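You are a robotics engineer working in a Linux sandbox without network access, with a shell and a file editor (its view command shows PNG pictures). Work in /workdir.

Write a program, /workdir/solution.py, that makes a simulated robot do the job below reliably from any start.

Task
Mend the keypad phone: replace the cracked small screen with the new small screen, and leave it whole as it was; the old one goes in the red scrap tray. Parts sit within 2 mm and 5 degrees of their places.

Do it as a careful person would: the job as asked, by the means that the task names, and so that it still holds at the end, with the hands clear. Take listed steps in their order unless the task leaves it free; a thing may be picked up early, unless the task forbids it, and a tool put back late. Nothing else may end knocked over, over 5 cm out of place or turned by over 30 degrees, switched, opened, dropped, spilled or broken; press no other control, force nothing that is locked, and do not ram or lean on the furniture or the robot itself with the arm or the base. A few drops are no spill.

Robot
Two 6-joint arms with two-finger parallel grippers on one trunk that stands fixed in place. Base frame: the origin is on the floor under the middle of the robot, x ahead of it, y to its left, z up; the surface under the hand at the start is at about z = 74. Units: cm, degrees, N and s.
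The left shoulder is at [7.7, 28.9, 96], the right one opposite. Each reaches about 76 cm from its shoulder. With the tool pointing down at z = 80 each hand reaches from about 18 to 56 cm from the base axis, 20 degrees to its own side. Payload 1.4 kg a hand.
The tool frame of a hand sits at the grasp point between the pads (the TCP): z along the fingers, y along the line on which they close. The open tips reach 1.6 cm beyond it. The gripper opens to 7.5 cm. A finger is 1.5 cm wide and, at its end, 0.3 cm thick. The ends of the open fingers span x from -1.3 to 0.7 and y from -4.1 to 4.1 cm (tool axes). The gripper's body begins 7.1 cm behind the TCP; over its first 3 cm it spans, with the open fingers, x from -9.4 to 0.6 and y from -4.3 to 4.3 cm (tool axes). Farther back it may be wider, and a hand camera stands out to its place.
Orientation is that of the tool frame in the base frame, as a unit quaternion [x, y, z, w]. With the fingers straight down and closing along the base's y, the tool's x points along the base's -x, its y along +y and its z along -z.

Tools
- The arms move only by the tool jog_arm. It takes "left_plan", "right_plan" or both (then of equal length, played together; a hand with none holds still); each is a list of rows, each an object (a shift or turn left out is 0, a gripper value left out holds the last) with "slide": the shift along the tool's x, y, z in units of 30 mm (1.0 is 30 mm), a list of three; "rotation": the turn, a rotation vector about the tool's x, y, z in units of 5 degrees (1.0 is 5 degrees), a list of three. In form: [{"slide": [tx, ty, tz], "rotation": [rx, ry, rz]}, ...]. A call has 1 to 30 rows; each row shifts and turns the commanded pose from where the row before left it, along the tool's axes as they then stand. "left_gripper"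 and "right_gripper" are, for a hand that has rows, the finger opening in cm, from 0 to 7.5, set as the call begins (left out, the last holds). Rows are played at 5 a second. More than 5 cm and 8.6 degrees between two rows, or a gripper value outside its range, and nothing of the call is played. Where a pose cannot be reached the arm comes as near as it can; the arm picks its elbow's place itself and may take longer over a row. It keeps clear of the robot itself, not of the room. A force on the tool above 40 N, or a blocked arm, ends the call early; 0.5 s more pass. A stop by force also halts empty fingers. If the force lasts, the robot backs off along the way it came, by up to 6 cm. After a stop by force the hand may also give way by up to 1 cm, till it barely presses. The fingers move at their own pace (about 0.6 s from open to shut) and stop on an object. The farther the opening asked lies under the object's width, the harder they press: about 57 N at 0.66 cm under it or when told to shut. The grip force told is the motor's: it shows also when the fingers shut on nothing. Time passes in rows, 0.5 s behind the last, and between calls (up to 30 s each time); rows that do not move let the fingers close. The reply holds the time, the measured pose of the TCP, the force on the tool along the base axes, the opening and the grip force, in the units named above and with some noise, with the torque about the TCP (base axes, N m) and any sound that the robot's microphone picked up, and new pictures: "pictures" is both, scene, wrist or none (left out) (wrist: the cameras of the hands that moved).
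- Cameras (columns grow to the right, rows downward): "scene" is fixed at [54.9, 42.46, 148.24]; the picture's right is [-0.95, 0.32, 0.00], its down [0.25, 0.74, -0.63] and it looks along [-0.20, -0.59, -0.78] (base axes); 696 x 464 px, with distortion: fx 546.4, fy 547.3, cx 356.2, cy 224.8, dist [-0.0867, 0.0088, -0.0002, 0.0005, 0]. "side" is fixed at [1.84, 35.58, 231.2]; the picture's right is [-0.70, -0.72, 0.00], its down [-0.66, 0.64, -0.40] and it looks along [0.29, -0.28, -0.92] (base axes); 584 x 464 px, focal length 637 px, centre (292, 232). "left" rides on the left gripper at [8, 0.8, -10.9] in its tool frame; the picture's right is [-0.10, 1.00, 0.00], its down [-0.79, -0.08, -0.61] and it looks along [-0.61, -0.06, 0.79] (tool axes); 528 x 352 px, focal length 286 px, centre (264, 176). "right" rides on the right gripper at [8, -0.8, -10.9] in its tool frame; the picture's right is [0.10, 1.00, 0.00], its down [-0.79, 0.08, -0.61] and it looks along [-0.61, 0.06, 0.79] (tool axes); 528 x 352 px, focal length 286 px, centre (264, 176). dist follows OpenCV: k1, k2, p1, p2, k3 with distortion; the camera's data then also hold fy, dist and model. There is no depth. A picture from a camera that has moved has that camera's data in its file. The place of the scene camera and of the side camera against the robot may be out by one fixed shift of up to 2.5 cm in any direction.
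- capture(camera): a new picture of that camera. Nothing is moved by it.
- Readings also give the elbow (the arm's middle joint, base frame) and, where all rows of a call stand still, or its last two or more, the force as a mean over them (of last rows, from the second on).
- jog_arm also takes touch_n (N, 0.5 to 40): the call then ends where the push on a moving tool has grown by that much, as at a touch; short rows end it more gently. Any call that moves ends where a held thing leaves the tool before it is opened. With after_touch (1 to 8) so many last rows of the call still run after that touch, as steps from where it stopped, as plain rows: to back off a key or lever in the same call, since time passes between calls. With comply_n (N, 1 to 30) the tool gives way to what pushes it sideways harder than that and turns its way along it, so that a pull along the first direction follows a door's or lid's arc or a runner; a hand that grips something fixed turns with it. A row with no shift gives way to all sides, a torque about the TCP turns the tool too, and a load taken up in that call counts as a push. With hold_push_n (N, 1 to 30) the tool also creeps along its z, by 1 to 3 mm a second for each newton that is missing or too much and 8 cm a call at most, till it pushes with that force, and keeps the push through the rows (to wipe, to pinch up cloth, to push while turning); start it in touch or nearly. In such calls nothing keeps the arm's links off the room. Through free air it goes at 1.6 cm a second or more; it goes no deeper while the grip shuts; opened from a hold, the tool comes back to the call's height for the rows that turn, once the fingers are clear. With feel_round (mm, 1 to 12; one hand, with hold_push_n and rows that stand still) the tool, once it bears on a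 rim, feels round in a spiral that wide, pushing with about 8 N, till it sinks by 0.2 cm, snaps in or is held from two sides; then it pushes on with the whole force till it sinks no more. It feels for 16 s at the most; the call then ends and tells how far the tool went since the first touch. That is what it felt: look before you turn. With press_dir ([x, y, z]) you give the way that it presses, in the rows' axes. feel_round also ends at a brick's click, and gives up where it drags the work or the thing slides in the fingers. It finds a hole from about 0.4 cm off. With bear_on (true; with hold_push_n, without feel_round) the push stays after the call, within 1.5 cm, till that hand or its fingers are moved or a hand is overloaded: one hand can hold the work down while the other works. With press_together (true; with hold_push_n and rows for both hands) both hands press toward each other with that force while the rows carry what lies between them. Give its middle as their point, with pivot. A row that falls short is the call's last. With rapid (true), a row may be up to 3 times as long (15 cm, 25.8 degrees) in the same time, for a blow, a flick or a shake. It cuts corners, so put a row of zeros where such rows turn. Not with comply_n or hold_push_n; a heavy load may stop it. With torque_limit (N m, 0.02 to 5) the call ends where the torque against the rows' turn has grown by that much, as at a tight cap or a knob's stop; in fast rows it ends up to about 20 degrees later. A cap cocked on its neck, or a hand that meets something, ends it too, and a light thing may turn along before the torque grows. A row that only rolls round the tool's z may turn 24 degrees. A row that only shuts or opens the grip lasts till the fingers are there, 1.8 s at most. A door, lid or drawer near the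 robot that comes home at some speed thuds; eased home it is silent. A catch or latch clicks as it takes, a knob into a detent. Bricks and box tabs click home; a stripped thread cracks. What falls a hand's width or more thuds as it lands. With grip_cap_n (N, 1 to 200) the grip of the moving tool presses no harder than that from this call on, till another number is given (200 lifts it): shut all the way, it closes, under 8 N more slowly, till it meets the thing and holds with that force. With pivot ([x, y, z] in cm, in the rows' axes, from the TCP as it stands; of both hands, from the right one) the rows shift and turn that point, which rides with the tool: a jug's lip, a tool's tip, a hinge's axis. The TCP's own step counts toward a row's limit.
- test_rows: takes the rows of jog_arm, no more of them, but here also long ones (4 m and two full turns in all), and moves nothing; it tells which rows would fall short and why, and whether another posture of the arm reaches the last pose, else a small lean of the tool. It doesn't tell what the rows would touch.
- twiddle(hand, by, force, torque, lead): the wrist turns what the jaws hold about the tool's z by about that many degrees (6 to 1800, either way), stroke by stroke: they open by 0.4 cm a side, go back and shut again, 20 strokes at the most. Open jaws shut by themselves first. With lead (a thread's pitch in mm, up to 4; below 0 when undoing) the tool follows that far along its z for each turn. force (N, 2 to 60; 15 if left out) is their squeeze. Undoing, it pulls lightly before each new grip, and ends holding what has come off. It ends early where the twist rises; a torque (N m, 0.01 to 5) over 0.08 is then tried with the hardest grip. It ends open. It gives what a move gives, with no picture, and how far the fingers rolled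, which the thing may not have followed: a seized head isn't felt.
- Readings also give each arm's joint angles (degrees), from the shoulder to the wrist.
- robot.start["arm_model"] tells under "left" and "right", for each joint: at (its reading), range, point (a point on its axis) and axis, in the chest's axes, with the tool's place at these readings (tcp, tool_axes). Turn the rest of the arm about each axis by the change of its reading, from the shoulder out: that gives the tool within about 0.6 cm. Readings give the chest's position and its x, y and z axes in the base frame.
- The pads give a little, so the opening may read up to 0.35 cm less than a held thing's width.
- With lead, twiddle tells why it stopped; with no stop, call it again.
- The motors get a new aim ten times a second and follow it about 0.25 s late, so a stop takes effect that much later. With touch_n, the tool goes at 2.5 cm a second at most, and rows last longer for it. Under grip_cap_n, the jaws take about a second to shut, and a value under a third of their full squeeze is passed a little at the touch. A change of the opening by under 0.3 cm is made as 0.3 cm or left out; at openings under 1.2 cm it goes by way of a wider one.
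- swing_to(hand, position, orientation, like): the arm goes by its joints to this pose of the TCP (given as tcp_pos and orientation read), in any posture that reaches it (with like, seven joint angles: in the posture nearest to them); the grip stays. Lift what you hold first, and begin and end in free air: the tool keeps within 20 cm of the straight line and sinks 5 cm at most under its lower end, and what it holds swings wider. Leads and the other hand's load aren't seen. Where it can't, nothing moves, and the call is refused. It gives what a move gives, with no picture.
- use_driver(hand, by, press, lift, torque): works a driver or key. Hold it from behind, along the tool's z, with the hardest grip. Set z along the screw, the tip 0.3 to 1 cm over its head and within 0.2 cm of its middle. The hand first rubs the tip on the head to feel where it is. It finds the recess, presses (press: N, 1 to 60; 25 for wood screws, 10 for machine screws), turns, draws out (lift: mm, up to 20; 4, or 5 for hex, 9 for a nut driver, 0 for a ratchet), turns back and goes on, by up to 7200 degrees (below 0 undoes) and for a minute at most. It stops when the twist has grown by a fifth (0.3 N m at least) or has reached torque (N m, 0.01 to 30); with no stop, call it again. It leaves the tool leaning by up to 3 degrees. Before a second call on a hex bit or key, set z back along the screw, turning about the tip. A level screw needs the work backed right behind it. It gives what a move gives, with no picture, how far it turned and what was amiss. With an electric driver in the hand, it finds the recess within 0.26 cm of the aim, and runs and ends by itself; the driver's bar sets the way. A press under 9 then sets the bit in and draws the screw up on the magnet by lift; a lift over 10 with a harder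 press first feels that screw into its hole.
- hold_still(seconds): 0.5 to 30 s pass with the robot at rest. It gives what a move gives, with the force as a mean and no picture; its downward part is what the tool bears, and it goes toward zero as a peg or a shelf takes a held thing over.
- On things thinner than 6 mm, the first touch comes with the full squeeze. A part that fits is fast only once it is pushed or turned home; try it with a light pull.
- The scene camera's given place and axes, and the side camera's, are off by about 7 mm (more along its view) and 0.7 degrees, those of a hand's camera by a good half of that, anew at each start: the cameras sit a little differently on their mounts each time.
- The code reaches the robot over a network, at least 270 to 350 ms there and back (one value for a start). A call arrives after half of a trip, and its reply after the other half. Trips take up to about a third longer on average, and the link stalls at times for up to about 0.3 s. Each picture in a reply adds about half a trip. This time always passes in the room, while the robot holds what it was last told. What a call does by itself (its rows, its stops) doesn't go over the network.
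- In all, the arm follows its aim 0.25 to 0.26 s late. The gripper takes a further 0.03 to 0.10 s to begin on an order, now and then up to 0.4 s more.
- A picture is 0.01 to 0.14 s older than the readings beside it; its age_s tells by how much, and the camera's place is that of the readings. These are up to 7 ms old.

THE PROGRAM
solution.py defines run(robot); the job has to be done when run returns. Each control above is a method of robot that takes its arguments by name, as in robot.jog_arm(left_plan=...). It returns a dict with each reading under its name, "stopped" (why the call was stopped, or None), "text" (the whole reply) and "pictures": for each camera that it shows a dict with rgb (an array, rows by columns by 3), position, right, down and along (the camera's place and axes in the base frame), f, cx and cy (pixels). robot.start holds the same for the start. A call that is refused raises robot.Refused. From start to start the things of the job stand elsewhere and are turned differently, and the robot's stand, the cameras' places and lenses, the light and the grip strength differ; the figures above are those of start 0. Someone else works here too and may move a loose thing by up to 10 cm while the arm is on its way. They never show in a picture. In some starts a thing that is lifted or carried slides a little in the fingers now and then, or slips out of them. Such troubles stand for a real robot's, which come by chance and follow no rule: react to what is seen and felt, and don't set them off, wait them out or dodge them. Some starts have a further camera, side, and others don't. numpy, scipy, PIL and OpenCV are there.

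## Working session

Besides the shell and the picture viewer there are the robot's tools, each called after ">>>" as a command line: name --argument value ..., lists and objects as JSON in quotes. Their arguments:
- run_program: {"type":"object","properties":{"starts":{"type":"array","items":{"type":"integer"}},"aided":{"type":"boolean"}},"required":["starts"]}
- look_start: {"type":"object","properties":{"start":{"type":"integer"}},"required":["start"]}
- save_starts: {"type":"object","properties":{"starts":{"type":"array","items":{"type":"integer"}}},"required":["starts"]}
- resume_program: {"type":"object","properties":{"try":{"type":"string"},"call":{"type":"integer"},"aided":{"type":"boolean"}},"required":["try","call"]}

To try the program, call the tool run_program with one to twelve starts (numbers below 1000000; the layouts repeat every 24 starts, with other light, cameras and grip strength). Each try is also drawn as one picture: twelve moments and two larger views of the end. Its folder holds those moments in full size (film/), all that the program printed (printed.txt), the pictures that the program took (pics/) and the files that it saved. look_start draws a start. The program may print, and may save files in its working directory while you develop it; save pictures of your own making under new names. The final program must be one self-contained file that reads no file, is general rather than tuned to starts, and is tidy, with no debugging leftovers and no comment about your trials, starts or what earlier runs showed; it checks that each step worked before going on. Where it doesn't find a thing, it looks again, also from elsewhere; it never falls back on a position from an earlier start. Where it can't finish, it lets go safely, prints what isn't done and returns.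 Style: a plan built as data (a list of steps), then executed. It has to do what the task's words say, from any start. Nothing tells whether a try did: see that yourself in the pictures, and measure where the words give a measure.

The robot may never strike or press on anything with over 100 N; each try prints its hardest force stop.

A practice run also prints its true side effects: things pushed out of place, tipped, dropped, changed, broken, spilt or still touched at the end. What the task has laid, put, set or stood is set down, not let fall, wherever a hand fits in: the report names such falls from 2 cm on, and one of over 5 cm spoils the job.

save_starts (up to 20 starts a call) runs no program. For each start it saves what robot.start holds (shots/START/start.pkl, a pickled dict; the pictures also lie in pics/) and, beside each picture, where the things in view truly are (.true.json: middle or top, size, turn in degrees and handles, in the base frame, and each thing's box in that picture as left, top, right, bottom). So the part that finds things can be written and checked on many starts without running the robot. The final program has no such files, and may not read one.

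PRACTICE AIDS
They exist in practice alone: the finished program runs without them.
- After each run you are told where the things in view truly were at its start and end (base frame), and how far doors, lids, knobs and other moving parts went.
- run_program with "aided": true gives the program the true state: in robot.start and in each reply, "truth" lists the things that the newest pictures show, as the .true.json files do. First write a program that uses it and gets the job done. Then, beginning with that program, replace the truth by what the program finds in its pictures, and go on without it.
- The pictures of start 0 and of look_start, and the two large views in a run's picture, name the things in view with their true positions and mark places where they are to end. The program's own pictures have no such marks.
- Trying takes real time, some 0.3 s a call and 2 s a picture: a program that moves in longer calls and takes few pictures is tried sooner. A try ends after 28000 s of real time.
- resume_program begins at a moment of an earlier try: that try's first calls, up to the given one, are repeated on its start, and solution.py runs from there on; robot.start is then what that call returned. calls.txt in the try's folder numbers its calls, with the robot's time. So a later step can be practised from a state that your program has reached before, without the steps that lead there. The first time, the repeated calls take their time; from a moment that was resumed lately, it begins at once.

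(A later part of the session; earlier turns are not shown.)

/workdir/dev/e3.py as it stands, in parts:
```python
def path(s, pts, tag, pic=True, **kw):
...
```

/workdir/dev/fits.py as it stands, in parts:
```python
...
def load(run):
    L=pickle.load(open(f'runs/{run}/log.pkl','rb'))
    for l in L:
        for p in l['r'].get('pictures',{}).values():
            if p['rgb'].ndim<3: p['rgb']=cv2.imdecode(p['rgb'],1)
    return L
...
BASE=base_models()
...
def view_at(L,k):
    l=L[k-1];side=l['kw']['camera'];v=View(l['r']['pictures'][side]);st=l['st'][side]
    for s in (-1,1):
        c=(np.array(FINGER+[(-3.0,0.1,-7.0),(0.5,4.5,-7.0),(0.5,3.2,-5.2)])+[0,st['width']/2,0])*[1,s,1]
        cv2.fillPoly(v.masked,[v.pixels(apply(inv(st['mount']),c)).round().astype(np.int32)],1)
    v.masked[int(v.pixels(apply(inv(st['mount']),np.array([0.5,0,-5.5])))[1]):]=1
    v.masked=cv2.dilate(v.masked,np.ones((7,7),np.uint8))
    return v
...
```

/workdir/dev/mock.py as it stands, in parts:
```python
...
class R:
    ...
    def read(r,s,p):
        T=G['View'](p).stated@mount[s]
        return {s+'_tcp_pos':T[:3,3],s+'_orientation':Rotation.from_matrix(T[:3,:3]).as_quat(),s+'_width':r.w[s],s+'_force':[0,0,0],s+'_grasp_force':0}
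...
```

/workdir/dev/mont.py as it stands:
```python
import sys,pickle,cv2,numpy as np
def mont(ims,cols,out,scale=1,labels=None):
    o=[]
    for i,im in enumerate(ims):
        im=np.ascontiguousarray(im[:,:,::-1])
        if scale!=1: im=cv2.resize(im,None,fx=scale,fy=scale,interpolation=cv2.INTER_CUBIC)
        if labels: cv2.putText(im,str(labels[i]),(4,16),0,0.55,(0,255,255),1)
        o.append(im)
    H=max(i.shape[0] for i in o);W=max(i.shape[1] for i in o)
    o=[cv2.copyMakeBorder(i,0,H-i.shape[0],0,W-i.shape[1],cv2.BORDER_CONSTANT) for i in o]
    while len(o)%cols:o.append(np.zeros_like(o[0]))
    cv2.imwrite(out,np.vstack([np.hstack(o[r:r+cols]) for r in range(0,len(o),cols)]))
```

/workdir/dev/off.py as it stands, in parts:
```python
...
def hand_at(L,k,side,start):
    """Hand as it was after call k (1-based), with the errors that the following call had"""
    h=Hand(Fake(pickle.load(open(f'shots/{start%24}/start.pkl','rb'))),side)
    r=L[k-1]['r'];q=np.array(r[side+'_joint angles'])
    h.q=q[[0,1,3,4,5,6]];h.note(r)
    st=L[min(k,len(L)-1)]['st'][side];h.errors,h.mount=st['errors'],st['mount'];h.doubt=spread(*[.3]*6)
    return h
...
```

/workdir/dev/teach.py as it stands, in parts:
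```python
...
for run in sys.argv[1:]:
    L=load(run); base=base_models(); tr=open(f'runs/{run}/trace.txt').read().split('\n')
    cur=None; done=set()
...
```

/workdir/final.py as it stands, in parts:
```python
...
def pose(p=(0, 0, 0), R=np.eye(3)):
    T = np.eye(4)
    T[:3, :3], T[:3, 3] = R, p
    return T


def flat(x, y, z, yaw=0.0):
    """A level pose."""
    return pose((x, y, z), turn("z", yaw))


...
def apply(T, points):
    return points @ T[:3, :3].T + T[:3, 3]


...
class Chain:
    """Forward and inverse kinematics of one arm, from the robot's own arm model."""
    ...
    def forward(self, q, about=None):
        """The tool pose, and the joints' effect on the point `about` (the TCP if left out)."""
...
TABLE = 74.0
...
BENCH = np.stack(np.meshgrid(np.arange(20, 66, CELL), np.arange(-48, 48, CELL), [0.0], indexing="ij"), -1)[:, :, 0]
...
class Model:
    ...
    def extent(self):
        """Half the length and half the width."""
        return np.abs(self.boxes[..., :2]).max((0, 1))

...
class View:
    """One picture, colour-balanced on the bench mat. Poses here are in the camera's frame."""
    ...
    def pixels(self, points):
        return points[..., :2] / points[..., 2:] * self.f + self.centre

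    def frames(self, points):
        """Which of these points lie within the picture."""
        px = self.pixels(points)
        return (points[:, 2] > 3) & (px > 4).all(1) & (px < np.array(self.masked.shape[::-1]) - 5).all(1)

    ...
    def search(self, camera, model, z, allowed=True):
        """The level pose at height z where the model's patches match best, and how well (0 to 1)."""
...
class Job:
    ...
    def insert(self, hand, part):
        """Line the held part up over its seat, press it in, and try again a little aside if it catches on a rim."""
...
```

>>> run_program --starts '[55,56,57,58,59,60,61,62,63,64,68,72]'

```text
start 55: the program ran to its end; ended at 342 s after 224 calls; force stops 0; side effects: none; picture: runs/026_start55/film.png
truly, at the start (base frame, cm): new small screen middle [55.1, 19.2, 75.3], turned -103.0 degrees; steel carrier middle [51.0, 4.0, 76.9], turned -90.0 degrees; keypad middle [48.4, 4.0, 77.4], turned -90.0 degrees; keypad phone body middle [51.0, 4.0, 76.3], turned -90.0 degrees; blue phone cover middle [51.0, 4.0, 77.0], turned -90.0 degrees; cracked small screen middle [53.6, 4.0, 76.8], turned -90.0 degrees; red scrap tray top [50.2, -18.0, 74.4], turned -62.0 degrees; red scrap tray middle [50.2, -18.0, 74.5], turned -62.0 degrees; phone clamp middle [51.0, 4.0, 75.2], turned -90.0 degrees; blue parts tray middle [55.1, 19.2, 74.5], turned -103.0 degrees
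truly, at the end (base frame, cm): new small screen middle [53.5, 4.0, 76.8], turned -90.0 degrees; steel carrier middle [50.9, 4.0, 76.9], turned -90.0 degrees; keypad middle [48.3, 4.0, 77.4], turned -90.0 degrees; keypad phone body middle [50.9, 4.0, 76.3], turned -90.0 degrees; blue phone cover middle [50.9, 4.0, 77.0], turned -90.0 degrees; cracked small screen middle [50.1, -18.3, 74.6], turned -77.0 degrees; red scrap tray top [50.2, -18.0, 74.4], turned -62.0 degrees; red scrap tray middle [50.2, -18.0, 74.5], turned -62.0 degrees; blue parts tray middle [55.1, 19.2, 74.5], turned -103.0 degrees; phone clamp middle [50.9, 4.0, 75.2], turned -90.0 degrees
The phone is mended.

start 56: the program ran to its end; ended at 319 s after 224 calls; force stops 0; side effects: none; picture: runs/026_start56/film.png
truly, at the start (base frame, cm): new small screen middle [49.8, 17.9, 75.3], turned -69.0 degrees; steel carrier middle [51.0, -6.0, 76.9], turned -90.0 degrees; keypad middle [48.4, -6.0, 77.4], turned -90.0 degrees; keypad phone body middle [51.0, -6.0, 76.3], turned -90.0 degrees; blue phone cover middle [51.0, -6.0, 77.0], turned -90.0 degrees; cracked small screen middle [53.6, -6.0, 76.8], turned -90.0 degrees; red scrap tray top [52.2, -25.2, 74.4], turned -119.0 degrees; blue parts tray middle [49.8, 17.9, 74.5], turned -69.0 degrees; red scrap tray middle [52.2, -25.2, 74.5], turned -119.0 degrees; phone clamp middle [51.0, -6.0, 75.2], turned -90.0 degrees
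truly, at the end (base frame, cm): new small screen middle [53.6, -6.0, 76.8], turned -90.0 degrees; steel carrier middle [51.0, -6.0, 76.9], turned -90.0 degrees; keypad middle [48.4, -6.0, 77.4], turned -90.0 degrees; keypad phone body middle [51.0, -6.0, 76.3], turned -90.0 degrees; blue phone cover middle [51.0, -6.0, 77.0], turned -90.0 degrees; cracked small screen middle [52.3, -25.2, 74.6], turned -86.0 degrees; red scrap tray top [52.2, -25.2, 74.4], turned -119.0 degrees; red scrap tray middle [52.2, -25.2, 74.5], turned -119.0 degrees; blue parts tray middle [49.8, 17.9, 74.5], turned -69.0 degrees; phone clamp middle [51.0, -6.0, 75.2], turned -90.0 degrees
The phone is mended.

start 57: the program ran to its end; ended at 334 s after 207 calls; force stops 0; side effects: none; picture: runs/026_start57/film.png
truly, at the start (base frame, cm): new small screen middle [49.4, 22.6, 75.3], turned -69.0 degrees; steel carrier middle [51.0, 4.0, 76.9], turned -90.0 degrees; keypad middle [48.4, 4.0, 77.4], turned -90.0 degrees; keypad phone body middle [51.0, 4.0, 76.3], turned -90.0 degrees; blue phone cover middle [51.0, 4.0, 77.0], turned -90.0 degrees; cracked small screen middle [53.6, 4.0, 76.8], turned -90.0 degrees; red scrap tray top [44.8, -17.0, 74.4], turned -57.0 degrees; red scrap tray middle [44.8, -17.0, 74.5], turned -57.0 degrees; phone clamp middle [51.0, 4.0, 75.2], turned -90.0 degrees; blue parts tray middle [49.4, 22.6, 74.5], turned -69.0 degrees
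truly, at the end (base frame, cm): new small screen middle [53.6, 4.0, 76.8], turned -90.0 degrees; steel carrier middle [51.0, 4.0, 76.9], turned -90.0 degrees; keypad middle [48.4, 4.0, 77.4], turned -90.0 degrees; keypad phone body middle [51.0, 4.0, 76.3], turned -90.0 degrees; blue phone cover middle [51.0, 4.0, 77.0], turned -90.0 degrees; cracked small screen middle [44.9, -17.1, 74.6], turned -72.0 degrees; red scrap tray top [44.8, -17.0, 74.4], turned -57.0 degrees; red scrap tray middle [44.8, -17.0, 74.5], turned -57.0 degrees; blue parts tray middle [49.4, 22.6, 74.5], turned -69.0 degrees; phone clamp middle [51.0, 4.0, 75.2], turned -90.0 degrees
The phone is mended.

start 58: the program ran to its end; ended at 318 s after 211 calls; force stops 0; side effects: none; picture: runs/026_start58/film.png
truly, at the start (base frame, cm): new small screen middle [53.6, 24.8, 75.3], turned -110.0 degrees; steel carrier middle [51.0, 9.0, 76.9], turned -90.0 degrees; keypad middle [48.4, 9.0, 77.4], turned -90.0 degrees; keypad phone body middle [51.0, 9.0, 76.3], turned -90.0 degrees; blue phone cover middle [51.0, 9.0, 77.0], turned -90.0 degrees; cracked small screen middle [53.6, 9.0, 76.8], turned -90.0 degrees; red scrap tray top [52.7, -14.4, 74.4], turned -61.0 degrees; phone clamp middle [51.0, 9.0, 75.2], turned -90.0 degrees; blue parts tray middle [53.6, 24.8, 74.5], turned -110.0 degrees; red scrap tray middle [52.7, -14.4, 74.5], turned -61.0 degrees
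truly, at the end (base frame, cm): new small screen middle [53.6, 9.0, 76.8], turned -90.0 degrees; steel carrier middle [51.0, 9.0, 76.9], turned -90.0 degrees; keypad middle [48.4, 9.0, 77.4], turned -90.0 degrees; keypad phone body middle [51.0, 9.0, 76.3], turned -90.0 degrees; blue phone cover middle [51.0, 9.0, 77.0], turned -90.0 degrees; cracked small screen middle [52.8, -14.4, 74.6], turned -73.0 degrees; red scrap tray top [52.7, -14.4, 74.4], turned -61.0 degrees; blue parts tray middle [53.6, 24.8, 74.5], turned -110.0 degrees; red scrap tray middle [52.7, -14.4, 74.5], turned -61.0 degrees; phone clamp middle [51.0, 9.0, 75.2], turned -90.0 degrees
The phone is mended.

start 59: the program ran to its end; ended at 713 s after 297 calls; force stops 0; side effects: none; picture: runs/026_start59/film.png
truly, at the start (base frame, cm): new small screen middle [56.6, 14.2, 75.3], turned -106.0 degrees; steel carrier middle [51.0, -6.0, 76.9], turned -90.0 degrees; keypad middle [48.4, -6.0, 77.4], turned -90.0 degrees; keypad phone body middle [51.0, -6.0, 76.3], turned -90.0 degrees; blue phone cover middle [51.0, -6.0, 77.0], turned -90.0 degrees; cracked small screen middle [53.6, -6.0, 76.8], turned -90.0 degrees; red scrap tray top [45.7, -20.4, 74.4], turned -83.0 degrees; red scrap tray middle [45.7, -20.4, 74.5], turned -83.0 degrees; phone clamp middle [51.0, -6.0, 75.2], turned -90.0 degrees; blue parts tray middle [56.6, 14.2, 74.5], turned -106.0 degrees
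truly, at the end (base frame, cm): new small screen middle [56.6, 14.2, 75.3], turned -106.0 degrees; steel carrier middle [51.0, -6.0, 76.9], turned -90.0 degrees; keypad middle [48.4, -6.0, 77.4], turned -90.0 degrees; keypad phone body middle [51.0, -6.0, 76.3], turned -90.0 degrees; blue phone cover middle [51.0, -6.0, 77.0], turned -90.0 degrees; cracked small screen middle [53.6, -6.0, 76.8], turned -90.0 degrees; red scrap tray top [45.7, -20.4, 74.4], turned -83.0 degrees; red scrap tray middle [45.7, -20.4, 74.5], turned -83.0 degrees; phone clamp middle [51.0, -6.0, 75.2], turned -90.0 degrees; blue parts tray middle [56.6, 14.2, 74.5], turned -106.0 degrees
find the phone, the scrap tray and the new screen: the new screen is not to be seen
find the phone, the scrap tray and the new screen: the new screen is not to be seen
find the phone, the scrap tray and the new screen: the new screen is not to be seen
find the phone, the scrap tray and the new screen: the new screen is not to be seen
find the phone, the scrap tray and the new screen: the new screen is not to be seen
find the phone, the scrap tray and the new screen: the new screen is not to be seen
find the phone, the scrap tray and the new screen: the new screen is not to be seen
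find the phone, the scrap tray and the new screen: the new screen is not to be seen
Not done: find the phone, the scrap tray and the new screen; take the cover off; take the carrier off with the keypad on it; put the cracked screen in the scrap tray; fit the new screen; put the carrier and the keypad back; put the cover back; press the cover home; see that the cracked screen is still in the scrap tray

start 60: the program ran to its end; ended at 273 s after 180 calls; force stops 0; side effects: none; picture: runs/026_start60/film.png
truly, at the start (base frame, cm): new small screen middle [49.9, 27.5, 75.3], turned -94.0 degrees; steel carrier middle [51.0, 14.0, 76.9], turned -90.0 degrees; keypad middle [48.4, 14.0, 77.4], turned -90.0 degrees; keypad phone body middle [51.0, 14.0, 76.3], turned -90.0 degrees; blue phone cover middle [51.0, 14.0, 77.0], turned -90.0 degrees; cracked small screen middle [53.6, 14.0, 76.8], turned -90.0 degrees; red scrap tray top [45.8, -1.9, 74.4], turned -120.0 degrees; red scrap tray middle [45.8, -1.9, 74.5], turned -120.0 degrees; blue parts tray middle [49.9, 27.5, 74.5], turned -94.0 degrees; phone clamp middle [51.0, 14.0, 75.2], turned -90.0 degrees
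truly, at the end (base frame, cm): new small screen middle [53.6, 14.0, 76.8], turned -90.0 degrees; steel carrier middle [51.0, 14.0, 76.9], turned -90.0 degrees; keypad middle [48.4, 14.0, 77.4], turned -90.0 degrees; keypad phone body middle [51.0, 14.0, 76.3], turned -90.0 degrees; blue phone cover middle [51.0, 14.0, 77.0], turned -90.0 degrees; cracked small screen middle [45.9, -2.0, 74.6], turned -130.0 degrees; red scrap tray top [45.8, -1.9, 74.4], turned -120.0 degrees; blue parts tray middle [49.9, 27.5, 74.5], turned -94.0 degrees; phone clamp middle [51.0, 14.0, 75.2], turned -90.0 degrees; red scrap tray middle [45.8, -1.9, 74.5], turned -120.0 degrees
The phone is mended.

start 61: the program ran to its end; ended at 329 s after 221 calls; force stops 0; side effects: none; picture: runs/026_start61/film.png
truly, at the start (base frame, cm): new small screen middle [51.3, 19.2, 75.3], turned -65.0 degrees; steel carrier middle [51.0, -6.0, 76.9], turned -90.0 degrees; keypad middle [48.4, -6.0, 77.4], turned -90.0 degrees; keypad phone body middle [51.0, -6.0, 76.3], turned -90.0 degrees; blue phone cover middle [51.0, -6.0, 77.0], turned -90.0 degrees; cracked small screen middle [53.6, -6.0, 76.8], turned -90.0 degrees; red scrap tray top [49.8, -26.9, 74.4], turned -109.0 degrees; red scrap tray middle [49.8, -26.9, 74.5], turned -109.0 degrees; phone clamp middle [51.0, -6.0, 75.2], turned -90.0 degrees; blue parts tray middle [51.3, 19.2, 74.5], turned -65.0 degrees; keypad phone leaflet middle [75.4, -3.4, 87.3], turned -101.0 degrees
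truly, at the end (base frame, cm): new small screen middle [53.6, -6.0, 76.8], turned -90.0 degrees; steel carrier middle [51.0, -6.0, 77.0], turned -90.0 degrees; keypad middle [48.4, -6.0, 77.4], turned -90.0 degrees; keypad phone body middle [51.0, -6.0, 76.3], turned -90.0 degrees; blue phone cover middle [51.0, -6.0, 77.0], turned -90.0 degrees; cracked small screen middle [50.0, -27.0, 74.6], turned -86.0 degrees; red scrap tray top [49.8, -26.9, 74.4], turned -109.0 degrees; red scrap tray middle [49.8, -26.9, 74.5], turned -109.0 degrees; blue parts tray middle [51.3, 19.2, 74.5], turned -65.0 degrees; phone clamp middle [51.0, -6.0, 75.2], turned -90.0 degrees
put the cover back: the cover is not where it was
The phone is mended.

start 62: the program ran to its end; ended at 339 s after 217 calls; force stops 0; side effects: none; picture: runs/026_start62/film.png
truly, at the start (base frame, cm): new small screen middle [47.6, 28.7, 75.3], turned -79.0 degrees; steel carrier middle [51.0, 4.0, 76.9], turned -90.0 degrees; keypad middle [48.4, 4.0, 77.4], turned -90.0 degrees; keypad phone body middle [51.0, 4.0, 76.3], turned -90.0 degrees; blue phone cover middle [51.0, 4.0, 77.0], turned -90.0 degrees; cracked small screen middle [53.6, 4.0, 76.8], turned -90.0 degrees; red scrap tray top [52.4, -13.2, 74.4], turned -82.0 degrees; blue parts tray middle [47.6, 28.7, 74.5], turned -79.0 degrees; red scrap tray middle [52.4, -13.2, 74.5], turned -82.0 degrees; phone clamp middle [51.0, 4.0, 75.2], turned -90.0 degrees
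truly, at the end (base frame, cm): new small screen middle [53.6, 4.0, 76.8], turned -90.0 degrees; steel carrier middle [51.0, 4.0, 76.9], turned -90.0 degrees; keypad middle [48.4, 4.0, 77.4], turned -90.0 degrees; keypad phone body middle [51.0, 4.0, 76.3], turned -90.0 degrees; blue phone cover middle [51.0, 4.0, 77.0], turned -90.0 degrees; cracked small screen middle [52.7, -13.3, 74.6], turned -73.0 degrees; red scrap tray top [52.5, -13.2, 74.4], turned -82.0 degrees; blue parts tray middle [47.6, 28.7, 74.5], turned -79.0 degrees; red scrap tray middle [52.5, -13.2, 74.5], turned -82.0 degrees; phone clamp middle [51.0, 4.0, 75.2], turned -90.0 degrees
fit the new screen: the new screen is not where it was
The phone is mended.

start 63: the program ran to its end; ended at 320 s after 211 calls; force stops 0; side effects: none; picture: runs/026_start63/film.png
truly, at the start (base frame, cm): new small screen middle [50.4, 33.0, 75.3], turned -94.0 degrees; steel carrier middle [56.0, 14.0, 76.9], turned -90.0 degrees; keypad middle [53.4, 14.0, 77.4], turned -90.0 degrees; keypad phone body middle [56.0, 14.0, 76.3], turned -90.0 degrees; blue phone cover middle [56.0, 14.0, 77.0], turned -90.0 degrees; cracked small screen middle [58.6, 14.0, 76.8], turned -90.0 degrees; red scrap tray top [51.2, -8.2, 74.4], turned -73.0 degrees; blue parts tray middle [50.4, 33.0, 74.5], turned -94.0 degrees; red scrap tray middle [51.2, -8.2, 74.5], turned -73.0 degrees; phone clamp middle [56.0, 14.0, 75.2], turned -90.0 degrees
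truly, at the end (base frame, cm): new small screen middle [58.6, 14.0, 76.8], turned -90.0 degrees; steel carrier middle [56.0, 14.0, 76.9], turned -90.0 degrees; keypad middle [53.4, 14.0, 77.4], turned -90.0 degrees; keypad phone body middle [56.0, 14.0, 76.3], turned -90.0 degrees; blue phone cover middle [56.0, 14.0, 77.0], turned -90.0 degrees; cracked small screen middle [51.5, -8.2, 74.6], turned -66.0 degrees; red scrap tray top [51.2, -8.2, 74.4], turned -73.0 degrees; blue parts tray middle [50.4, 33.0, 74.5], turned -94.0 degrees; red scrap tray middle [51.2, -8.2, 74.5], turned -73.0 degrees; phone clamp middle [56.0, 14.0, 75.2], turned -90.0 degrees
The phone is mended.

start 64: the program ran to its end; ended at 355 s after 244 calls; force stops 0; side effects: none; picture: runs/026_start64/film.png
truly, at the start (base frame, cm): new small screen middle [56.2, 22.9, 75.3], turned -76.0 degrees; steel carrier middle [51.0, 4.0, 76.9], turned -90.0 degrees; keypad middle [48.4, 4.0, 77.4], turned -90.0 degrees; keypad phone body middle [51.0, 4.0, 76.3], turned -90.0 degrees; blue phone cover middle [51.0, 4.0, 77.0], turned -90.0 degrees; cracked small screen middle [53.6, 4.0, 76.8], turned -90.0 degrees; red scrap tray top [48.7, -13.9, 74.4], turned -79.0 degrees; red scrap tray middle [48.7, -13.9, 74.5], turned -79.0 degrees; phone clamp middle [51.0, 4.0, 75.2], turned -90.0 degrees; blue parts tray middle [56.2, 22.9, 74.5], turned -76.0 degrees; keypad phone leaflet middle [77.7, 6.7, 87.3], turned -94.0 degrees
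truly, at the end (base frame, cm): new small screen middle [53.6, 4.0, 76.8], turned -90.0 degrees; steel carrier middle [51.0, 4.0, 76.9], turned -90.0 degrees; keypad middle [48.4, 4.0, 77.4], turned -90.0 degrees; keypad phone body middle [51.0, 4.0, 76.3], turned -90.0 degrees; blue phone cover middle [51.0, 4.0, 77.0], turned -90.0 degrees; cracked small screen middle [48.7, -14.1, 74.6], turned -69.0 degrees; red scrap tray top [48.7, -13.9, 74.4], turned -79.0 degrees; red scrap tray middle [48.7, -13.9, 74.5], turned -79.0 degrees; blue parts tray middle [56.2, 22.9, 74.5], turned -76.0 degrees; phone clamp middle [51.0, 4.0, 75.2], turned -90.0 degrees
put the carrier and the keypad back: the carrier has turned in the fingers
The phone is mended.

start 68: the program ran to its end; ended at 308 s after 207 calls; force stops 0; side effects: none; picture: runs/026_start68/film.png
truly, at the start (base frame, cm): new small screen middle [43.9, 15.8, 75.3], turned -73.0 degrees; steel carrier middle [51.0, -6.0, 76.9], turned -90.0 degrees; keypad middle [48.4, -6.0, 77.4], turned -90.0 degrees; keypad phone body middle [51.0, -6.0, 76.3], turned -90.0 degrees; blue phone cover middle [51.0, -6.0, 77.0], turned -90.0 degrees; cracked small screen middle [53.6, -6.0, 76.8], turned -90.0 degrees; red scrap tray top [48.6, -31.1, 74.4], turned -62.0 degrees; red scrap tray middle [48.6, -31.1, 74.5], turned -62.0 degrees; blue parts tray middle [43.9, 15.8, 74.5], turned -73.0 degrees; phone clamp middle [51.0, -6.0, 75.2], turned -90.0 degrees
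truly, at the end (base frame, cm): new small screen middle [53.6, -6.0, 76.8], turned -90.0 degrees; steel carrier middle [51.0, -6.0, 76.9], turned -90.0 degrees; keypad middle [48.4, -6.0, 77.4], turned -90.0 degrees; keypad phone body middle [51.0, -6.0, 76.3], turned -90.0 degrees; blue phone cover middle [51.0, -6.0, 77.0], turned -90.0 degrees; cracked small screen middle [48.7, -31.2, 74.6], turned -90.0 degrees; red scrap tray top [48.6, -31.1, 74.4], turned -62.0 degrees; blue parts tray middle [43.9, 15.8, 74.5], turned -73.0 degrees; red scrap tray middle [48.6, -31.1, 74.5], turned -62.0 degrees; phone clamp middle [51.0, -6.0, 75.2], turned -90.0 degrees
The phone is mended.

start 72: the program ran to its end; ended at 308 s after 203 calls; force stops 0; side effects: none; picture: runs/026_start72/film.png
truly, at the start (base frame, cm): new small screen middle [45.9, 14.4, 75.3], turned -119.0 degrees; steel carrier middle [51.0, -6.0, 76.9], turned -90.0 degrees; keypad middle [48.4, -6.0, 77.4], turned -90.0 degrees; keypad phone body middle [51.0, -6.0, 76.3], turned -90.0 degrees; blue phone cover middle [51.0, -6.0, 77.0], turned -90.0 degrees; cracked small screen middle [53.6, -6.0, 76.8], turned -90.0 degrees; red scrap tray top [51.7, -27.1, 74.4], turned -114.0 degrees; blue parts tray middle [45.9, 14.4, 74.5], turned -119.0 degrees; red scrap tray middle [51.7, -27.1, 74.5], turned -114.0 degrees; phone clamp middle [51.0, -6.0, 75.2], turned -90.0 degrees; keypad phone leaflet middle [75.8, -4.4, 87.3], turned -93.0 degrees
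truly, at the end (base frame, cm): new small screen middle [53.6, -6.0, 76.8], turned -90.0 degrees; steel carrier middle [51.0, -6.0, 76.9], turned -90.0 degrees; keypad middle [48.4, -6.0, 77.4], turned -90.0 degrees; keypad phone body middle [51.0, -6.0, 76.3], turned -90.0 degrees; blue phone cover middle [51.0, -6.0, 77.0], turned -90.0 degrees; cracked small screen middle [52.6, -27.1, 74.6], turned -86.0 degrees; red scrap tray top [51.7, -27.1, 74.4], turned -114.0 degrees; blue parts tray middle [45.9, 14.4, 74.5], turned -119.0 degrees; red scrap tray middle [51.7, -27.1, 74.5], turned -114.0 degrees; phone clamp middle [51.0, -6.0, 75.2], turned -90.0 degrees
The phone is mended.
```

```bash
cd /workdir && grep -v TEXT runs/026_start59/trace.txt | head -60 | cut -c1-150; cat dev/film.py; ls runs/026_start59/pics | head -30
```

```text
#0 calibrate left 0.97
#0 calibrate right 0.95
#0 == find phone left
#3 spot left phone [53.75 -9.25 74.    6.  ]
#5 spot left phone [52.5 -9.5 74.   0. ]
#5 see phone 0.88  at [51.2  -8.44 74.26 -0.09  0.04 -1.88] 
#5   framed 0.95
#5 identify phone True need 0.85
#5 == find new screen left
#7 spot left new screen [44.25 -6.   77.5  36.  ]
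#9 spot left new screen [46.  -8.5 76.5 18. ]
#9 see new screen 0.15 tip [ -0.84   3.43   5.96  -0.05  -0.06 -61.48] at [46.  -8.5 76.5  0.   0.  18. ] 
#9 identify new screen False need 0.85
#9 spot left new screen [46.  -8.5 76.5 18. ]
#11 spot left new screen [46.25 -8.75 76.5  18.  ]
#11 see new screen 0.15 tip [ -1.69   4.18   8.75   0.1   -0.02 -62.1 ] at [46.25 -8.75 76.5   0.    0.   18.  ] 
#11 identify new screen False need 0.85
#11 spot left new screen [46.25 -8.75 76.5  18.  ]
#13 spot left new screen [45.25 -7.75 77.5  36.  ]
#13 see new screen 0.25 tip [ -0.39   4.51  10.12  -0.01  -0.   -80.12] at [45.25 -7.75 77.5   0.    0.   36.  ] 
#13 identify new screen False need 0.7
#15 spot left new screen None
#17 spot left new screen [45.25 -8.5  76.5  18.  ]
#19 spot left new screen None
#19 identify new screen False need 0.85
#19 spot left new screen None
#21 spot left new screen [ 43.25  -7.25  77.5  -30.  ]
#23 spot left new screen [45.25 -8.   77.5  18.  ]
#23 see new screen 0.34 tip [ -1.53   2.09   4.97   0.11  -0.11 -63.11] at [45.25 -8.   77.5   0.    0.   18.  ] 
#23 identify new screen False need 0.85
#23 spot left new screen [45.25 -8.   77.5  18.  ]
#25 spot left new screen [45.5 -7.5 77.5 30. ]
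#25 see new screen 0.20 tip [ -1.34   3.82   8.8    0.12   0.06 -74.59] at [45.5 -7.5 77.5  0.   0.  30. ] 
#25 identify new screen False need 0.85
#25 spot left new screen [45.5 -7.5 77.5 30. ]
#27 spot left new screen [45.25 -7.25 77.5  36.  ]
#27 see new screen 0.26 tip [ -0.7    5.53  10.95  -0.01   0.16 -79.97] at [45.25 -7.25 77.5   0.    0.   36.  ] 
#27 identify new screen False need 0.7
#30 spot right new screen [ 58.5  18.5  75.2 -18. ]
#32 spot right new screen None
#34 spot right new screen None
#36 spot right new screen None
#36 !!TROUBLE the new screen is not to be seen
#36 == find phone left
#39 spot left phone [51.5 -8.5 74.   0. ]
#41 spot left phone [51.75 -8.5  74.    0.  ]
#41 see phone 0.91  at [51.39 -8.31 74.    0.   -0.   -1.61] 
#41   framed 0.97
#41 identify phone True need 0.85
#41 == find new screen left
#43 spot left new screen [44.25 -5.75 77.5  36.  ]
#45 spot left new screen [45.  -7.  77.5 36. ]
#45 see new screen 0.17 tip [  0.51   2.07   4.95  -0.39  -0.29 -79.09] at [45.  -7.  77.5  0.   0.  36. ] 
#45 identify new screen False need 0.85
#45 spot left new screen [45.  -7.  77.5 36. ]
#47 spot left new screen [45.25 -7.25 77.5  36.  ]
#47 see new screen 0.22 tip [ -0.48   4.37   8.86  -0.04  -0.18 -79.66] at [45.25 -7.25 77.5   0.    0.   36.  ] 
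#47 identify new screen False need 0.85
#47 spot left new screen [45.25 -7.25 77.5  36.  ]
#49 spot left new screen [45.25 -7.25 77.5  36.  ]
import sys;sys.path.insert(0,'dev')
from fits import *
run=sys.argv[1];L=load(run)
ks=[int(k) for k in sys.argv[2].split(',')] if len(sys.argv)>2 and sys.argv[2]!='all' else [i+1 for i,l in enumerate(L) if l['r'].get('pictures')]
y0,y1,x0,x1=map(int,sys.argv[3].split(',')) if len(sys.argv)>3 else (0,260,100,420)
sc=float(sys.argv[4]) if len(sys.argv)>4 else 1.3
ims=[[p for c,p in L[k-1]['r']['pictures'].items() if c in('left','right')][0]['rgb'][y0:y1,x0:x1] for k in ks]
mont(ims,max(1,int(2000/((x1-x0)*sc))),'pics/a.png',sc,ks)
000_left.json
000_left.png
000_right.json
000_right.png
000_scene.json
000_scene.png
000_side.json
000_side.png
003_left.json
003_left.png
006_left.json
006_left.png
008_left.json
008_left.png
011_left.json
011_left.png
014_left.json
014_left.png
017_left.json
017_left.png
020_left.json
020_left.png
022_left.json
022_left.png
026_left.json
026_left.png
029_left.json
029_left.png
032_left.json
032_left.png
```

```bash
cd /workdir && python dev/film.py 026_start59 3,7,15,17,21,30 0,352,0,528 1.2
```

```text
(no output)
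```

View /workdir/pics/a.png

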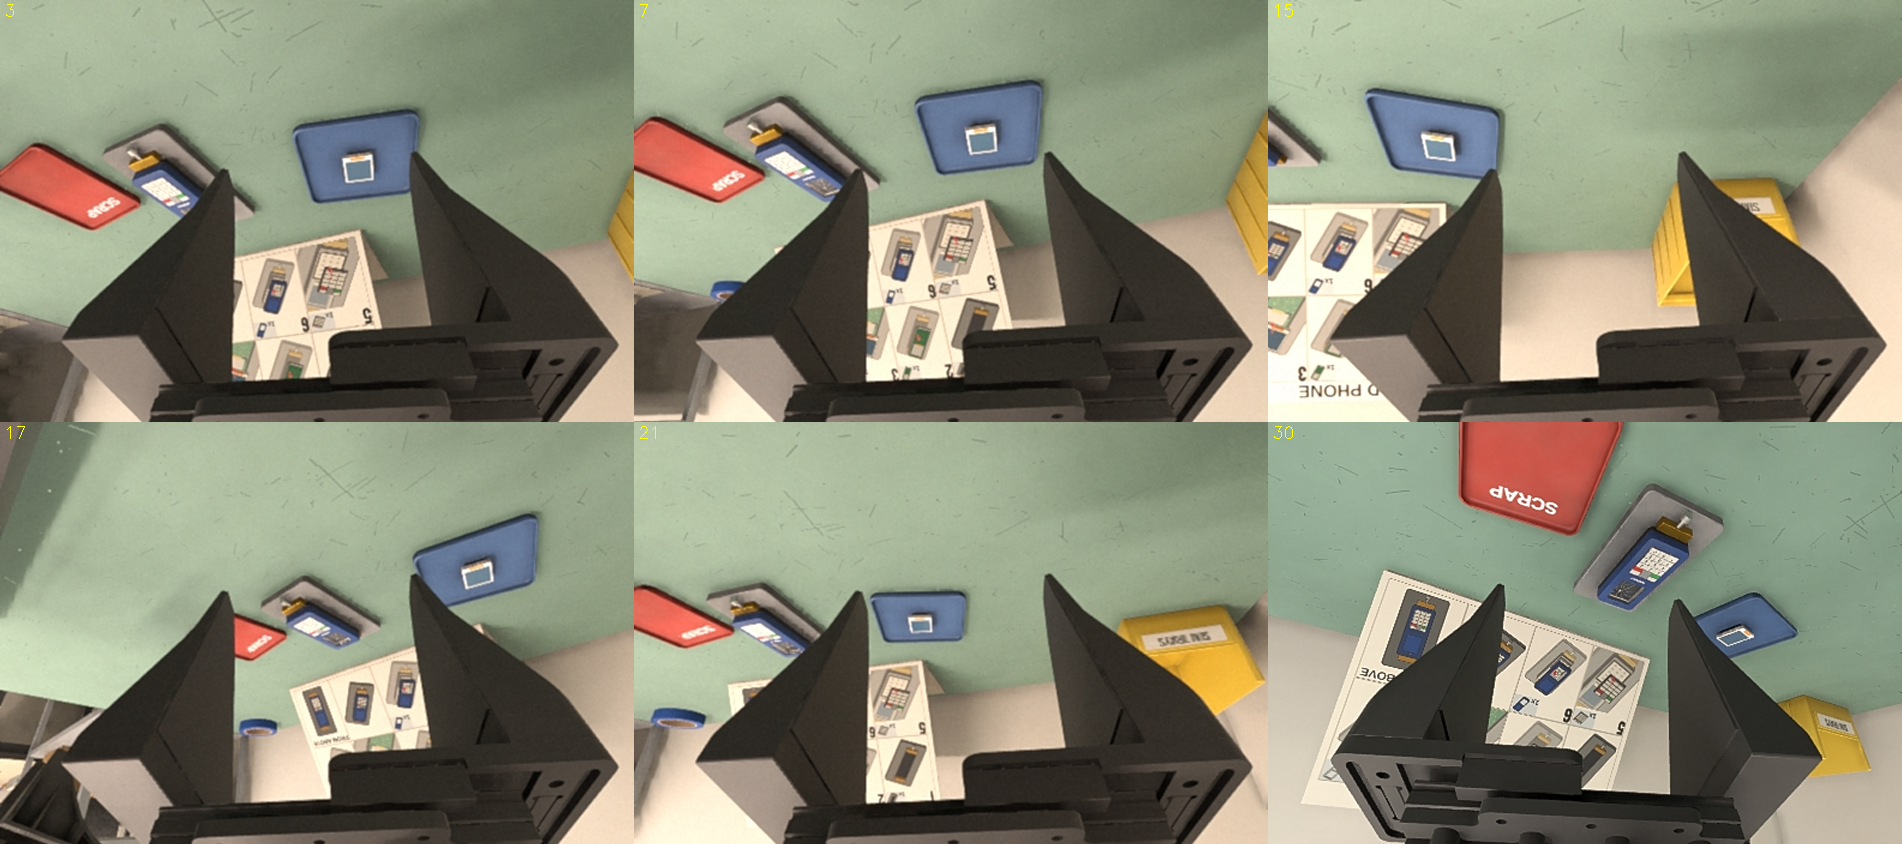

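```bash
cd /workdir && cat dev/fits.py; cat > dev/t1.py <<'E'
import sys;sys.path.insert(0,'dev')
from fits import *
L=load('026_start59')
G={};exec(open('final.py').read(),G)
for k in 7,15:
    p=L[k-1]['r']['pictures']['left']; v=G['View'](p)
    rgb=p['rgb'].astype(float);r,g,b=np.moveaxis(rgb,2,0);mat=(g>1.05*r)&(g>1.03*b)&(g>50)
    print('mat',np.median(rgb[mat],0),mat.mean())
p=L[6]['r']['pictures']['left']; v=G['View'](p)
y0,y1,x0,x1=95,135,268,312
cv2.imwrite('pics/a.png',np.hstack([cv2.resize(np.clip(a[y0:y1,x0:x1,::-1],0,255).astype(np.uint8),None,fx=12,fy=12,interpolation=0) for a in (p['rgb'],v.rgb)]+[cv2.resize(np.dstack([G['likeness'](v.soft,G[c]) for c in('GOOD_GLASS','WHITE','ORANGE')])[y0:y1,x0:x1]*255,None,fx=12,fy=12,interpolation=0).astype(np.uint8)]))
for y in range(101,122,1): print(y,p['rgb'][y,289],v.soft[y,289].round(),p['rgb'][y,279],v.soft[y,279].round())
E
python dev/t1.py
```

```text
import sys,pickle
sys.path.insert(0,'dev')
from mont import mont
for f in ('a_geom','b_vision','c_hand','d_models'): exec(open(f'src/{f}.py').read())
def load(run):
    L=pickle.load(open(f'runs/{run}/log.pkl','rb'))
    for l in L:
        for p in l['r'].get('pictures',{}).values():
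            if p['rgb'].ndim<3: p['rgb']=cv2.imdecode(p['rgb'],1)
    return L
def base_models(): return {'phone':clamp_model(),'scrap tray':tray_model(),'cracked screen':screen_model(CRACKED_GLASS),'new screen':screen_model(GOOD_GLASS),'carrier':carrier_model().add(keypad_model(),(-2.6,0,0.6)),'cover':cover_model(),'keypad':keypad_model()}
BASE=base_models()
def model_of(made,base=BASE):
    m=Model()
    for n,at,e in made: m.add(base[n],at,e)
    return m
def view_at(L,k):
    l=L[k-1];side=l['kw']['camera'];v=View(l['r']['pictures'][side]);st=l['st'][side]
    for s in (-1,1):
        c=(np.array(FINGER+[(-3.0,0.1,-7.0),(0.5,4.5,-7.0),(0.5,3.2,-5.2)])+[0,st['width']/2,0])*[1,s,1]
        cv2.fillPoly(v.masked,[v.pixels(apply(inv(st['mount']),c)).round().astype(np.int32)],1)
    v.masked[int(v.pixels(apply(inv(st['mount']),np.array([0.5,0,-5.5])))[1]):]=1
    v.masked=cv2.dilate(v.masked,np.ones((7,7),np.uint8))
    return v
def draw(v,fits,k=3):
    im=cv2.resize(np.clip(v.rgb,0,255).astype(np.uint8),None,fx=k,fy=k,interpolation=cv2.INTER_CUBIC)
    for f in fits:
        m=model_of(f['made']);others=[(model_of(a),T) for a,T in f['others']]
        i,P,px,n=v.edges(m,f['T'],others)
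        if len(i)==0: continue
        d,ok=v.offsets(m,i,px,n,2)
        for u,dd,o in zip(px,d,ok):
            p=(u+.5)*k-.5
            cv2.circle(im,tuple((p*8).astype(int)),10,(255,0,255) if not o else (0,255,0) if abs(dd)<.8 else (255,0,0),-1,cv2.LINE_AA,3)
    return im
if __name__=='__main__':
    ims,lab=[],[]
    y0,y1,x0,x1=map(int,sys.argv[2].split(','))
    k=int(sys.argv[3]) if len(sys.argv)>3 else 3
    for item in sys.argv[1].split(','):
        run,c=item.split(':');L=load(run)
        for c in c.split('+'):
            c=int(c);v=view_at(L,c)
            fits=L[c-1]['fits']; last={}
            for f in fits: last[f['made'][0][0]]=f
            ims.append(draw(v,last.values(),k)[y0*k:y1*k,x0*k:x1*k]);lab.append('%s %d %s'%(run,c,np.round([f['share'] for f in fits],2)))
    mont(ims,max(1,2000//((x1-x0)*k)),'pics/a.png',1,lab)
mat [154. 168. 141.] 0.4350195850550964
mat [165. 180. 150.] 0.42158983298898073
101 [68 75 91] [50. 64. 80.] [ 86 100 126] [ 64.  86. 111.]
102 [58 61 73] [43. 53. 64.] [ 84  96 120] [ 63.  83. 106.]
103 [47 44 49] [43. 47. 52.] [ 83  94 116] [ 61.  79. 100.]
104 [97 89 84] [71. 75. 73.] [74 81 97] [58. 72. 88.]
105 [140 125 112] [104. 107.  97.] [89 90 96] [69. 80. 88.]
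106 [186 158 130] [141. 139. 117.] [124 117 114] [ 91.  99. 100.]
107 [255 220 171] [180. 176. 139.] [149 138 129] [116. 125. 122.]
108 [243 198 135] [184. 176. 128.] [216 205 195] [158. 174. 171.]
109 [250 213 156] [186. 185. 143.] [255 255 251] [185. 212. 214.]
110 [255 241 211] [178. 192. 171.] [255 255 251] [190. 219. 222.]
111 [166 166 163] [128. 148. 148.] [255 254 250] [183. 211. 214.]
112 [114 129 141] [ 92. 118. 130.] [188 188 187] [149. 173. 177.]
113 [113 134 150] [ 85. 116. 132.] [162 164 167] [130. 152. 158.]
114 [113 136 152] [ 84. 117. 135.] [171 174 178] [131. 154. 162.]
115 [112 137 151] [ 84. 118. 134.] [181 185 188] [136. 161. 169.]
116 [111 135 150] [ 83. 117. 133.] [197 201 203] [145. 171. 178.]
117 [109 134 148] [ 82. 116. 132.] [218 220 220] [156. 182. 189.]
118 [109 135 150] [ 82. 116. 133.] [236 235 234] [166. 193. 198.]
119 [110 134 151] [ 82. 116. 134.] [249 247 245] [173. 199. 204.]
120 [110 134 151] [ 82. 116. 134.] [248 246 245] [171. 198. 204.]
121 [110 135 151] [ 82. 116. 134.] [241 240 242] [167. 192. 200.]
```

View /workdir/pics/a.png

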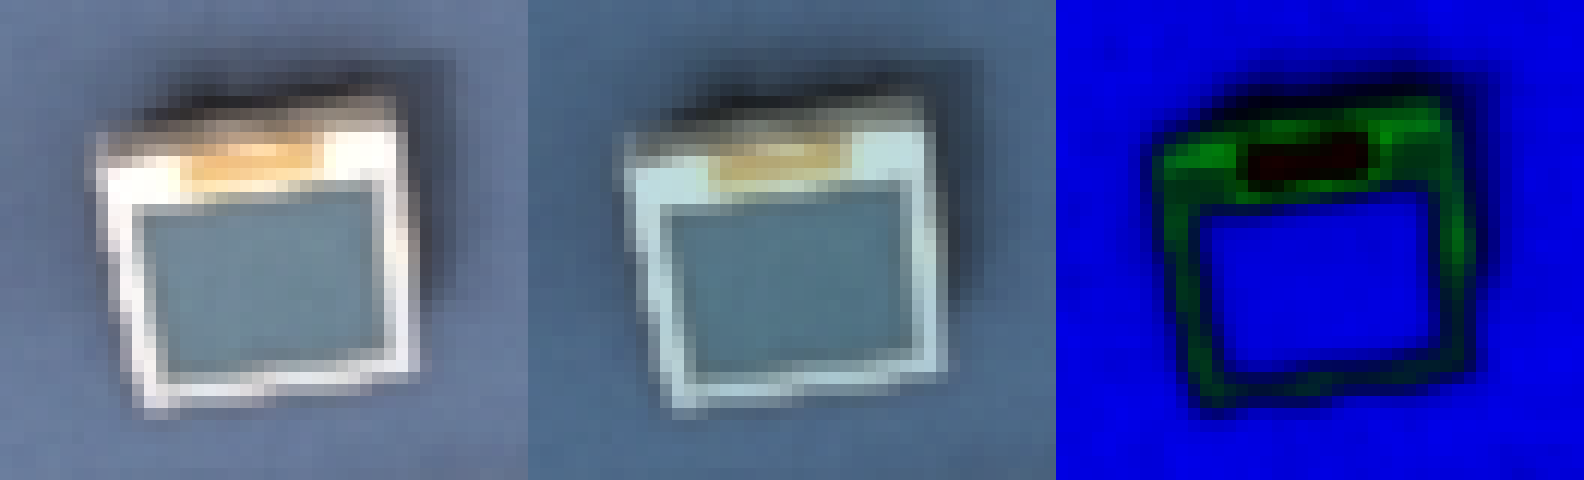

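```bash
cd /workdir && cat lay.py | head -20; ls runs/*/log.pkl | wc -l; cat > dev/collect.py <<'E'
# far views with the hand's estimated camera pose and the true places of the things at the start
import sys,glob,re,json;sys.path.insert(0,'dev')
from fits import *
def truth(start):
    f=glob.glob(f'shots/{start%24}/pics/*scene.true.json')+glob.glob(f'shots/{start%24}/*scene.true.json')
    d=json.load(open(f[0])); d=d if isinstance(d,list) else d['things']
    return {t['name']:(t['centre'],t['yaw']+90) for t in d if 'centre' in t}
out={};
for d in sorted(glob.glob('runs/*/log.pkl'),reverse=True):
    run=d.split('/')[1]; start=int(run.split('start')[1])
    if start in out or int(run[:3])<12: continue
    try:
        tr=open(f'runs/{run}/trace.txt').read().split('\n')
        stop=next((int(l.split()[0][1:]) for l in tr if '== pick' in l),40)
        ks=sorted({int(l.split()[0][1:]) for l in tr if ' spot ' in l and int(l.split()[0][1:])<=stop})
        if not ks: continue
        L=load(run); st=pickle.load(open(f'shots/{start%24}/start.pkl','rb')); items=[]
        for k in ks:
            l=L[k-1]; side=l['kw']['camera']; s=l['st'][side]; ch=Chain(st,side)
            cam=pose(s['errors'][6:])@ch.forward(s['q']+s['errors'][:6])[0]@s['mount']
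            items.append(dict(k=k,side=side,pic=l['r']['pictures'][side],masked=view_at(L,k).masked,cam=cam))
        out[start]=dict(run=run,items=items,truth=truth(start))
    except Exception as e: print(run,repr(e))
pickle.dump(out,open('dev/far.pkl','wb')); print(sorted(out),sum(len(o['items']) for o in out.values()))
E
python dev/collect.py; nproc
```

```text
import json,pickle,glob,os
for i in range(24):
    th={}
    for f in glob.glob(f'shots/{i}/pics/*.true.json'):
        for t in json.load(open(f))['things']:
            if 'centre' in t: th[t['name']]=t
    s=pickle.load(open(f'shots/{i}/start.pkl','rb'))
    print(i,list(s['pictures']), s['pictures']['scene']['position'],s['pictures']['scene']['f'], s['pictures']['left']['f'],s['left_tcp_pos'],s['right_tcp_pos'], s['chest position'])
    for n in sorted(th): print('    ',n,th[n]['centre'],th[n]['size'],th[n]['yaw'],th[n]['foot_top_z'])
89
026_start56 KeyError('camera')
[0, 1, 2, 3, 4, 5, 6, 7, 8, 9, 10, 11, 12, 13, 14, 15, 16, 17, 18, 19, 20, 21, 22, 23, 24, 25, 26, 27, 28, 29, 30, 31, 32, 33, 34, 35, 36, 37, 38, 39, 40, 41, 42, 44, 48, 50, 55, 57, 58, 59, 60, 61, 62, 63, 64, 68, 72] 576
2
```

```bash
cd /workdir && python - <<'E'
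import sys;sys.path.insert(0,'dev')
from fits import *
L=load('026_start56')
print(' '.join('%d%s'%(i+1,l['call'][0]) for i,l in enumerate(L[:40])))
E
grep -v TEXT runs/026_start56/trace.txt | head -30 | cut -c1-140
cat > dev/evalspot.py <<'E'
import sys;sys.path.insert(0,'dev')
from fits import *
from multiprocessing import Pool
cv2.setNumThreads(1)
D=pickle.load(open('dev/far.pkl','rb'))
name=sys.argv[1]; key={'new screen':'new small screen','phone':'phone clamp','scrap tray':'red scrap tray','cover':'blue phone cover'}[name]
levels={'new screen':(0,1.2,2.5,3.5),'cover':(0,1.2,2.5,3.5)}.get(name,(0,))
model=BASE[name]
def one(start):
    o=D[start]; c,yaw=o['truth'][key]; res=[]
    for it in o['items']:
        v=View(it['pic']); v.masked=it['masked']
        ex=model.extent()
        corners=apply(flat(*c,yaw),np.array([(a*ex[0],b*ex[1],0) for a in(-1,0,1) for b in(-1,0,1)]))
        s=apply(inv(it['cam']),corners)
        vis=v.frames(s).all() and not v.masked[tuple(v.pixels(s)[:,::-1].round().astype(int).T)].any()
        if not vis: continue
        near=norm(BENCH[...,:2]-c[:2],axis=-1)<(5 if name=='new screen' else 6)
        far=norm(BENCH[...,:2]-c[:2],axis=-1)>8
        t=max(v.search(it['cam'],model,TABLE+l,near|~far)[1] for l in levels)
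        d=max((v.search(it['cam'],model,TABLE+l,far) for l in levels),key=lambda h:h[1])
        res.append((start,it['k'],it['side'],norm(s[4]),t,d[1],*d[0][:2,3]))
    return res
if __name__=='__main__':
    R=[r for rs in Pool(2).map(one,sorted(D)) for r in rs]
    pickle.dump(R,open('dev/spot_%s.pkl'%name.replace(' ','_'),'wb'))
    t=np.array([r[4] for r in R]);d=np.array([r[5] for r in R])
    print(len(R),'true pct',np.percentile(t,[0,2,5,10,25,50,90]).round(2),'decoy',np.percentile(d,[50,75,90,98,100]).round(2),'lost',((t<0.3)|(t<d)).sum())
    for r in sorted(R,key=lambda r:r[4]-max(r[5],0.3))[:int(sys.argv[2])]: print(r[:3],np.round(r[3:],2))
E
time python dev/evalspot.py 'new screen' 25
```

```text
1j 2j 3c 4j 5c 6j 7c 8j 9c 10j 11j 12c 13j 14c 15j 16c 17j 18c 19j 20j 21c 22j 23c 24j 25c 26j 27c 28j 29j 30c 31j 32c 33j 34c 35j 36c 37j 38c 39j 40c
#0 calibrate left 0.92
#0 calibrate right 0.98
#0 == find phone left
#3 spot left phone [51.75 -6.25 74.    0.  ]
#5 spot left phone [51.25 -7.   74.    0.  ]
#5 see phone 0.83  at [51.19 -6.74 74.01 -0.    0.01 -0.07] 
#5   framed 0.99
#5 identify phone True need 0.85
#5 == find new screen left
#7 spot left new screen [50.   17.75 75.2  24.  ]
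#9 spot left new screen [50.75 17.5  74.   24.  ]
#9 see new screen 1.00 tip [ -0.77   0.94   5.88  -0.41   0.47 -36.  ] at [50.28 17.63 74.71  0.52 -0.24 20.95] 
#9   framed 1.00
#9 see new screen 1.00 tip [ -0.81   0.91   5.9    0.03   0.36 -35.81] at [50.28 17.63 74.67  0.   -0.   20.81] 
#9 identify new screen True need 0.85
#9 == find phone right
#19 spot right phone [50.75 -6.   74.    6.  ]
#28 spot right phone [50.75 -6.   74.    6.  ]
#28 see phone 0.90  at [51.08 -5.57 74.02  0.01  0.04  3.43] 
#28   framed 0.98
#28 identify phone True need 0.85
#28 == find scrap tray right
#30 spot right scrap tray [ 53.25 -24.75  74.   -24.  ]
#32 spot right scrap tray [ 53.   -25.25  74.   -24.  ]
#32 see scrap tray 1.00  at [ 52.81 -25.26  74.     0.01   0.01 -25.4 ] 
#32   framed 0.85
#32 identify scrap tray False need 0.85
#32 spot right scrap tray [ 53.   -25.25  74.   -24.  ]
#36 spot right scrap tray [ 52.75 -25.25  74.   -24.  ]
#36 see scrap tray 1.00  at [ 52.73 -25.19  74.     0.01   0.01 -25.52] 
295 true pct [0.16 0.22 0.26 0.3  0.45 0.7  0.83] decoy [0.34 0.38 0.41 0.44 0.5 ] lost 35
(59, 21, 'left') [50.56  0.16  0.33 43.25 -7.25]
(16, 18, 'right') [51.43  0.2   0.35 45.5   2.  ]
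(59, 7, 'left') [39.67  0.25  0.39 44.25 -6.  ]
(16, 16, 'right') [59.08  0.18  0.31 46.25  4.  ]
(64, 18, 'right') [52.33  0.22  0.34 45.    1.75]
(40, 18, 'right') [52.37  0.22  0.34 45.    1.75]
(59, 15, 'left') [ 43.31   0.18   0.21  57.5  -10.  ]
(59, 17, 'left') [46.37  0.21  0.33 45.25 -8.5 ]
(59, 34, 'right') [58.34  0.2   0.27 45.   -4.  ]
(57, 20, 'right') [55.06  0.23  0.32 44.75  2.25]
(25, 20, 'right') [57.16  0.25  0.34 45.    3.  ]
(40, 16, 'right') [59.51  0.24  0.32 45.25  2.75]
(59, 3, 'left') [ 39.72   0.3    0.37  47.75 -10.5 ]
(7, 16, 'right') [55.91  0.26  0.32 45.5   3.  ]
(9, 16, 'right') [56.1   0.26  0.32 45.    2.5 ]
(57, 22, 'right') [58.43  0.25  0.3  45.75  4.  ]
(58, 16, 'right') [58.98  0.27  0.32 45.25  5.75]
(64, 16, 'right') [59.31  0.26  0.29 47.    5.5 ]
(57, 16, 'right') [56.47  0.29  0.32 45.25  3.25]
(4, 20, 'right') [58.1   0.29  0.33 44.5   9.75]
(61, 16, 'right') [54.38  0.27  0.29 44.75 -5.75]
(8, 14, 'right') [41.16  0.3   0.33 45.5  -8.  ]
(17, 20, 'right') [58.2   0.29  0.32 42.    8.25]
(14, 20, 'right') [60.81  0.29  0.32 43.75  2.25]
(39, 20, 'right') [64.96  0.28  0.27 49.   11.  ]
real	5m47.751s
user	10m13.008s
sys	0m6.720s
```

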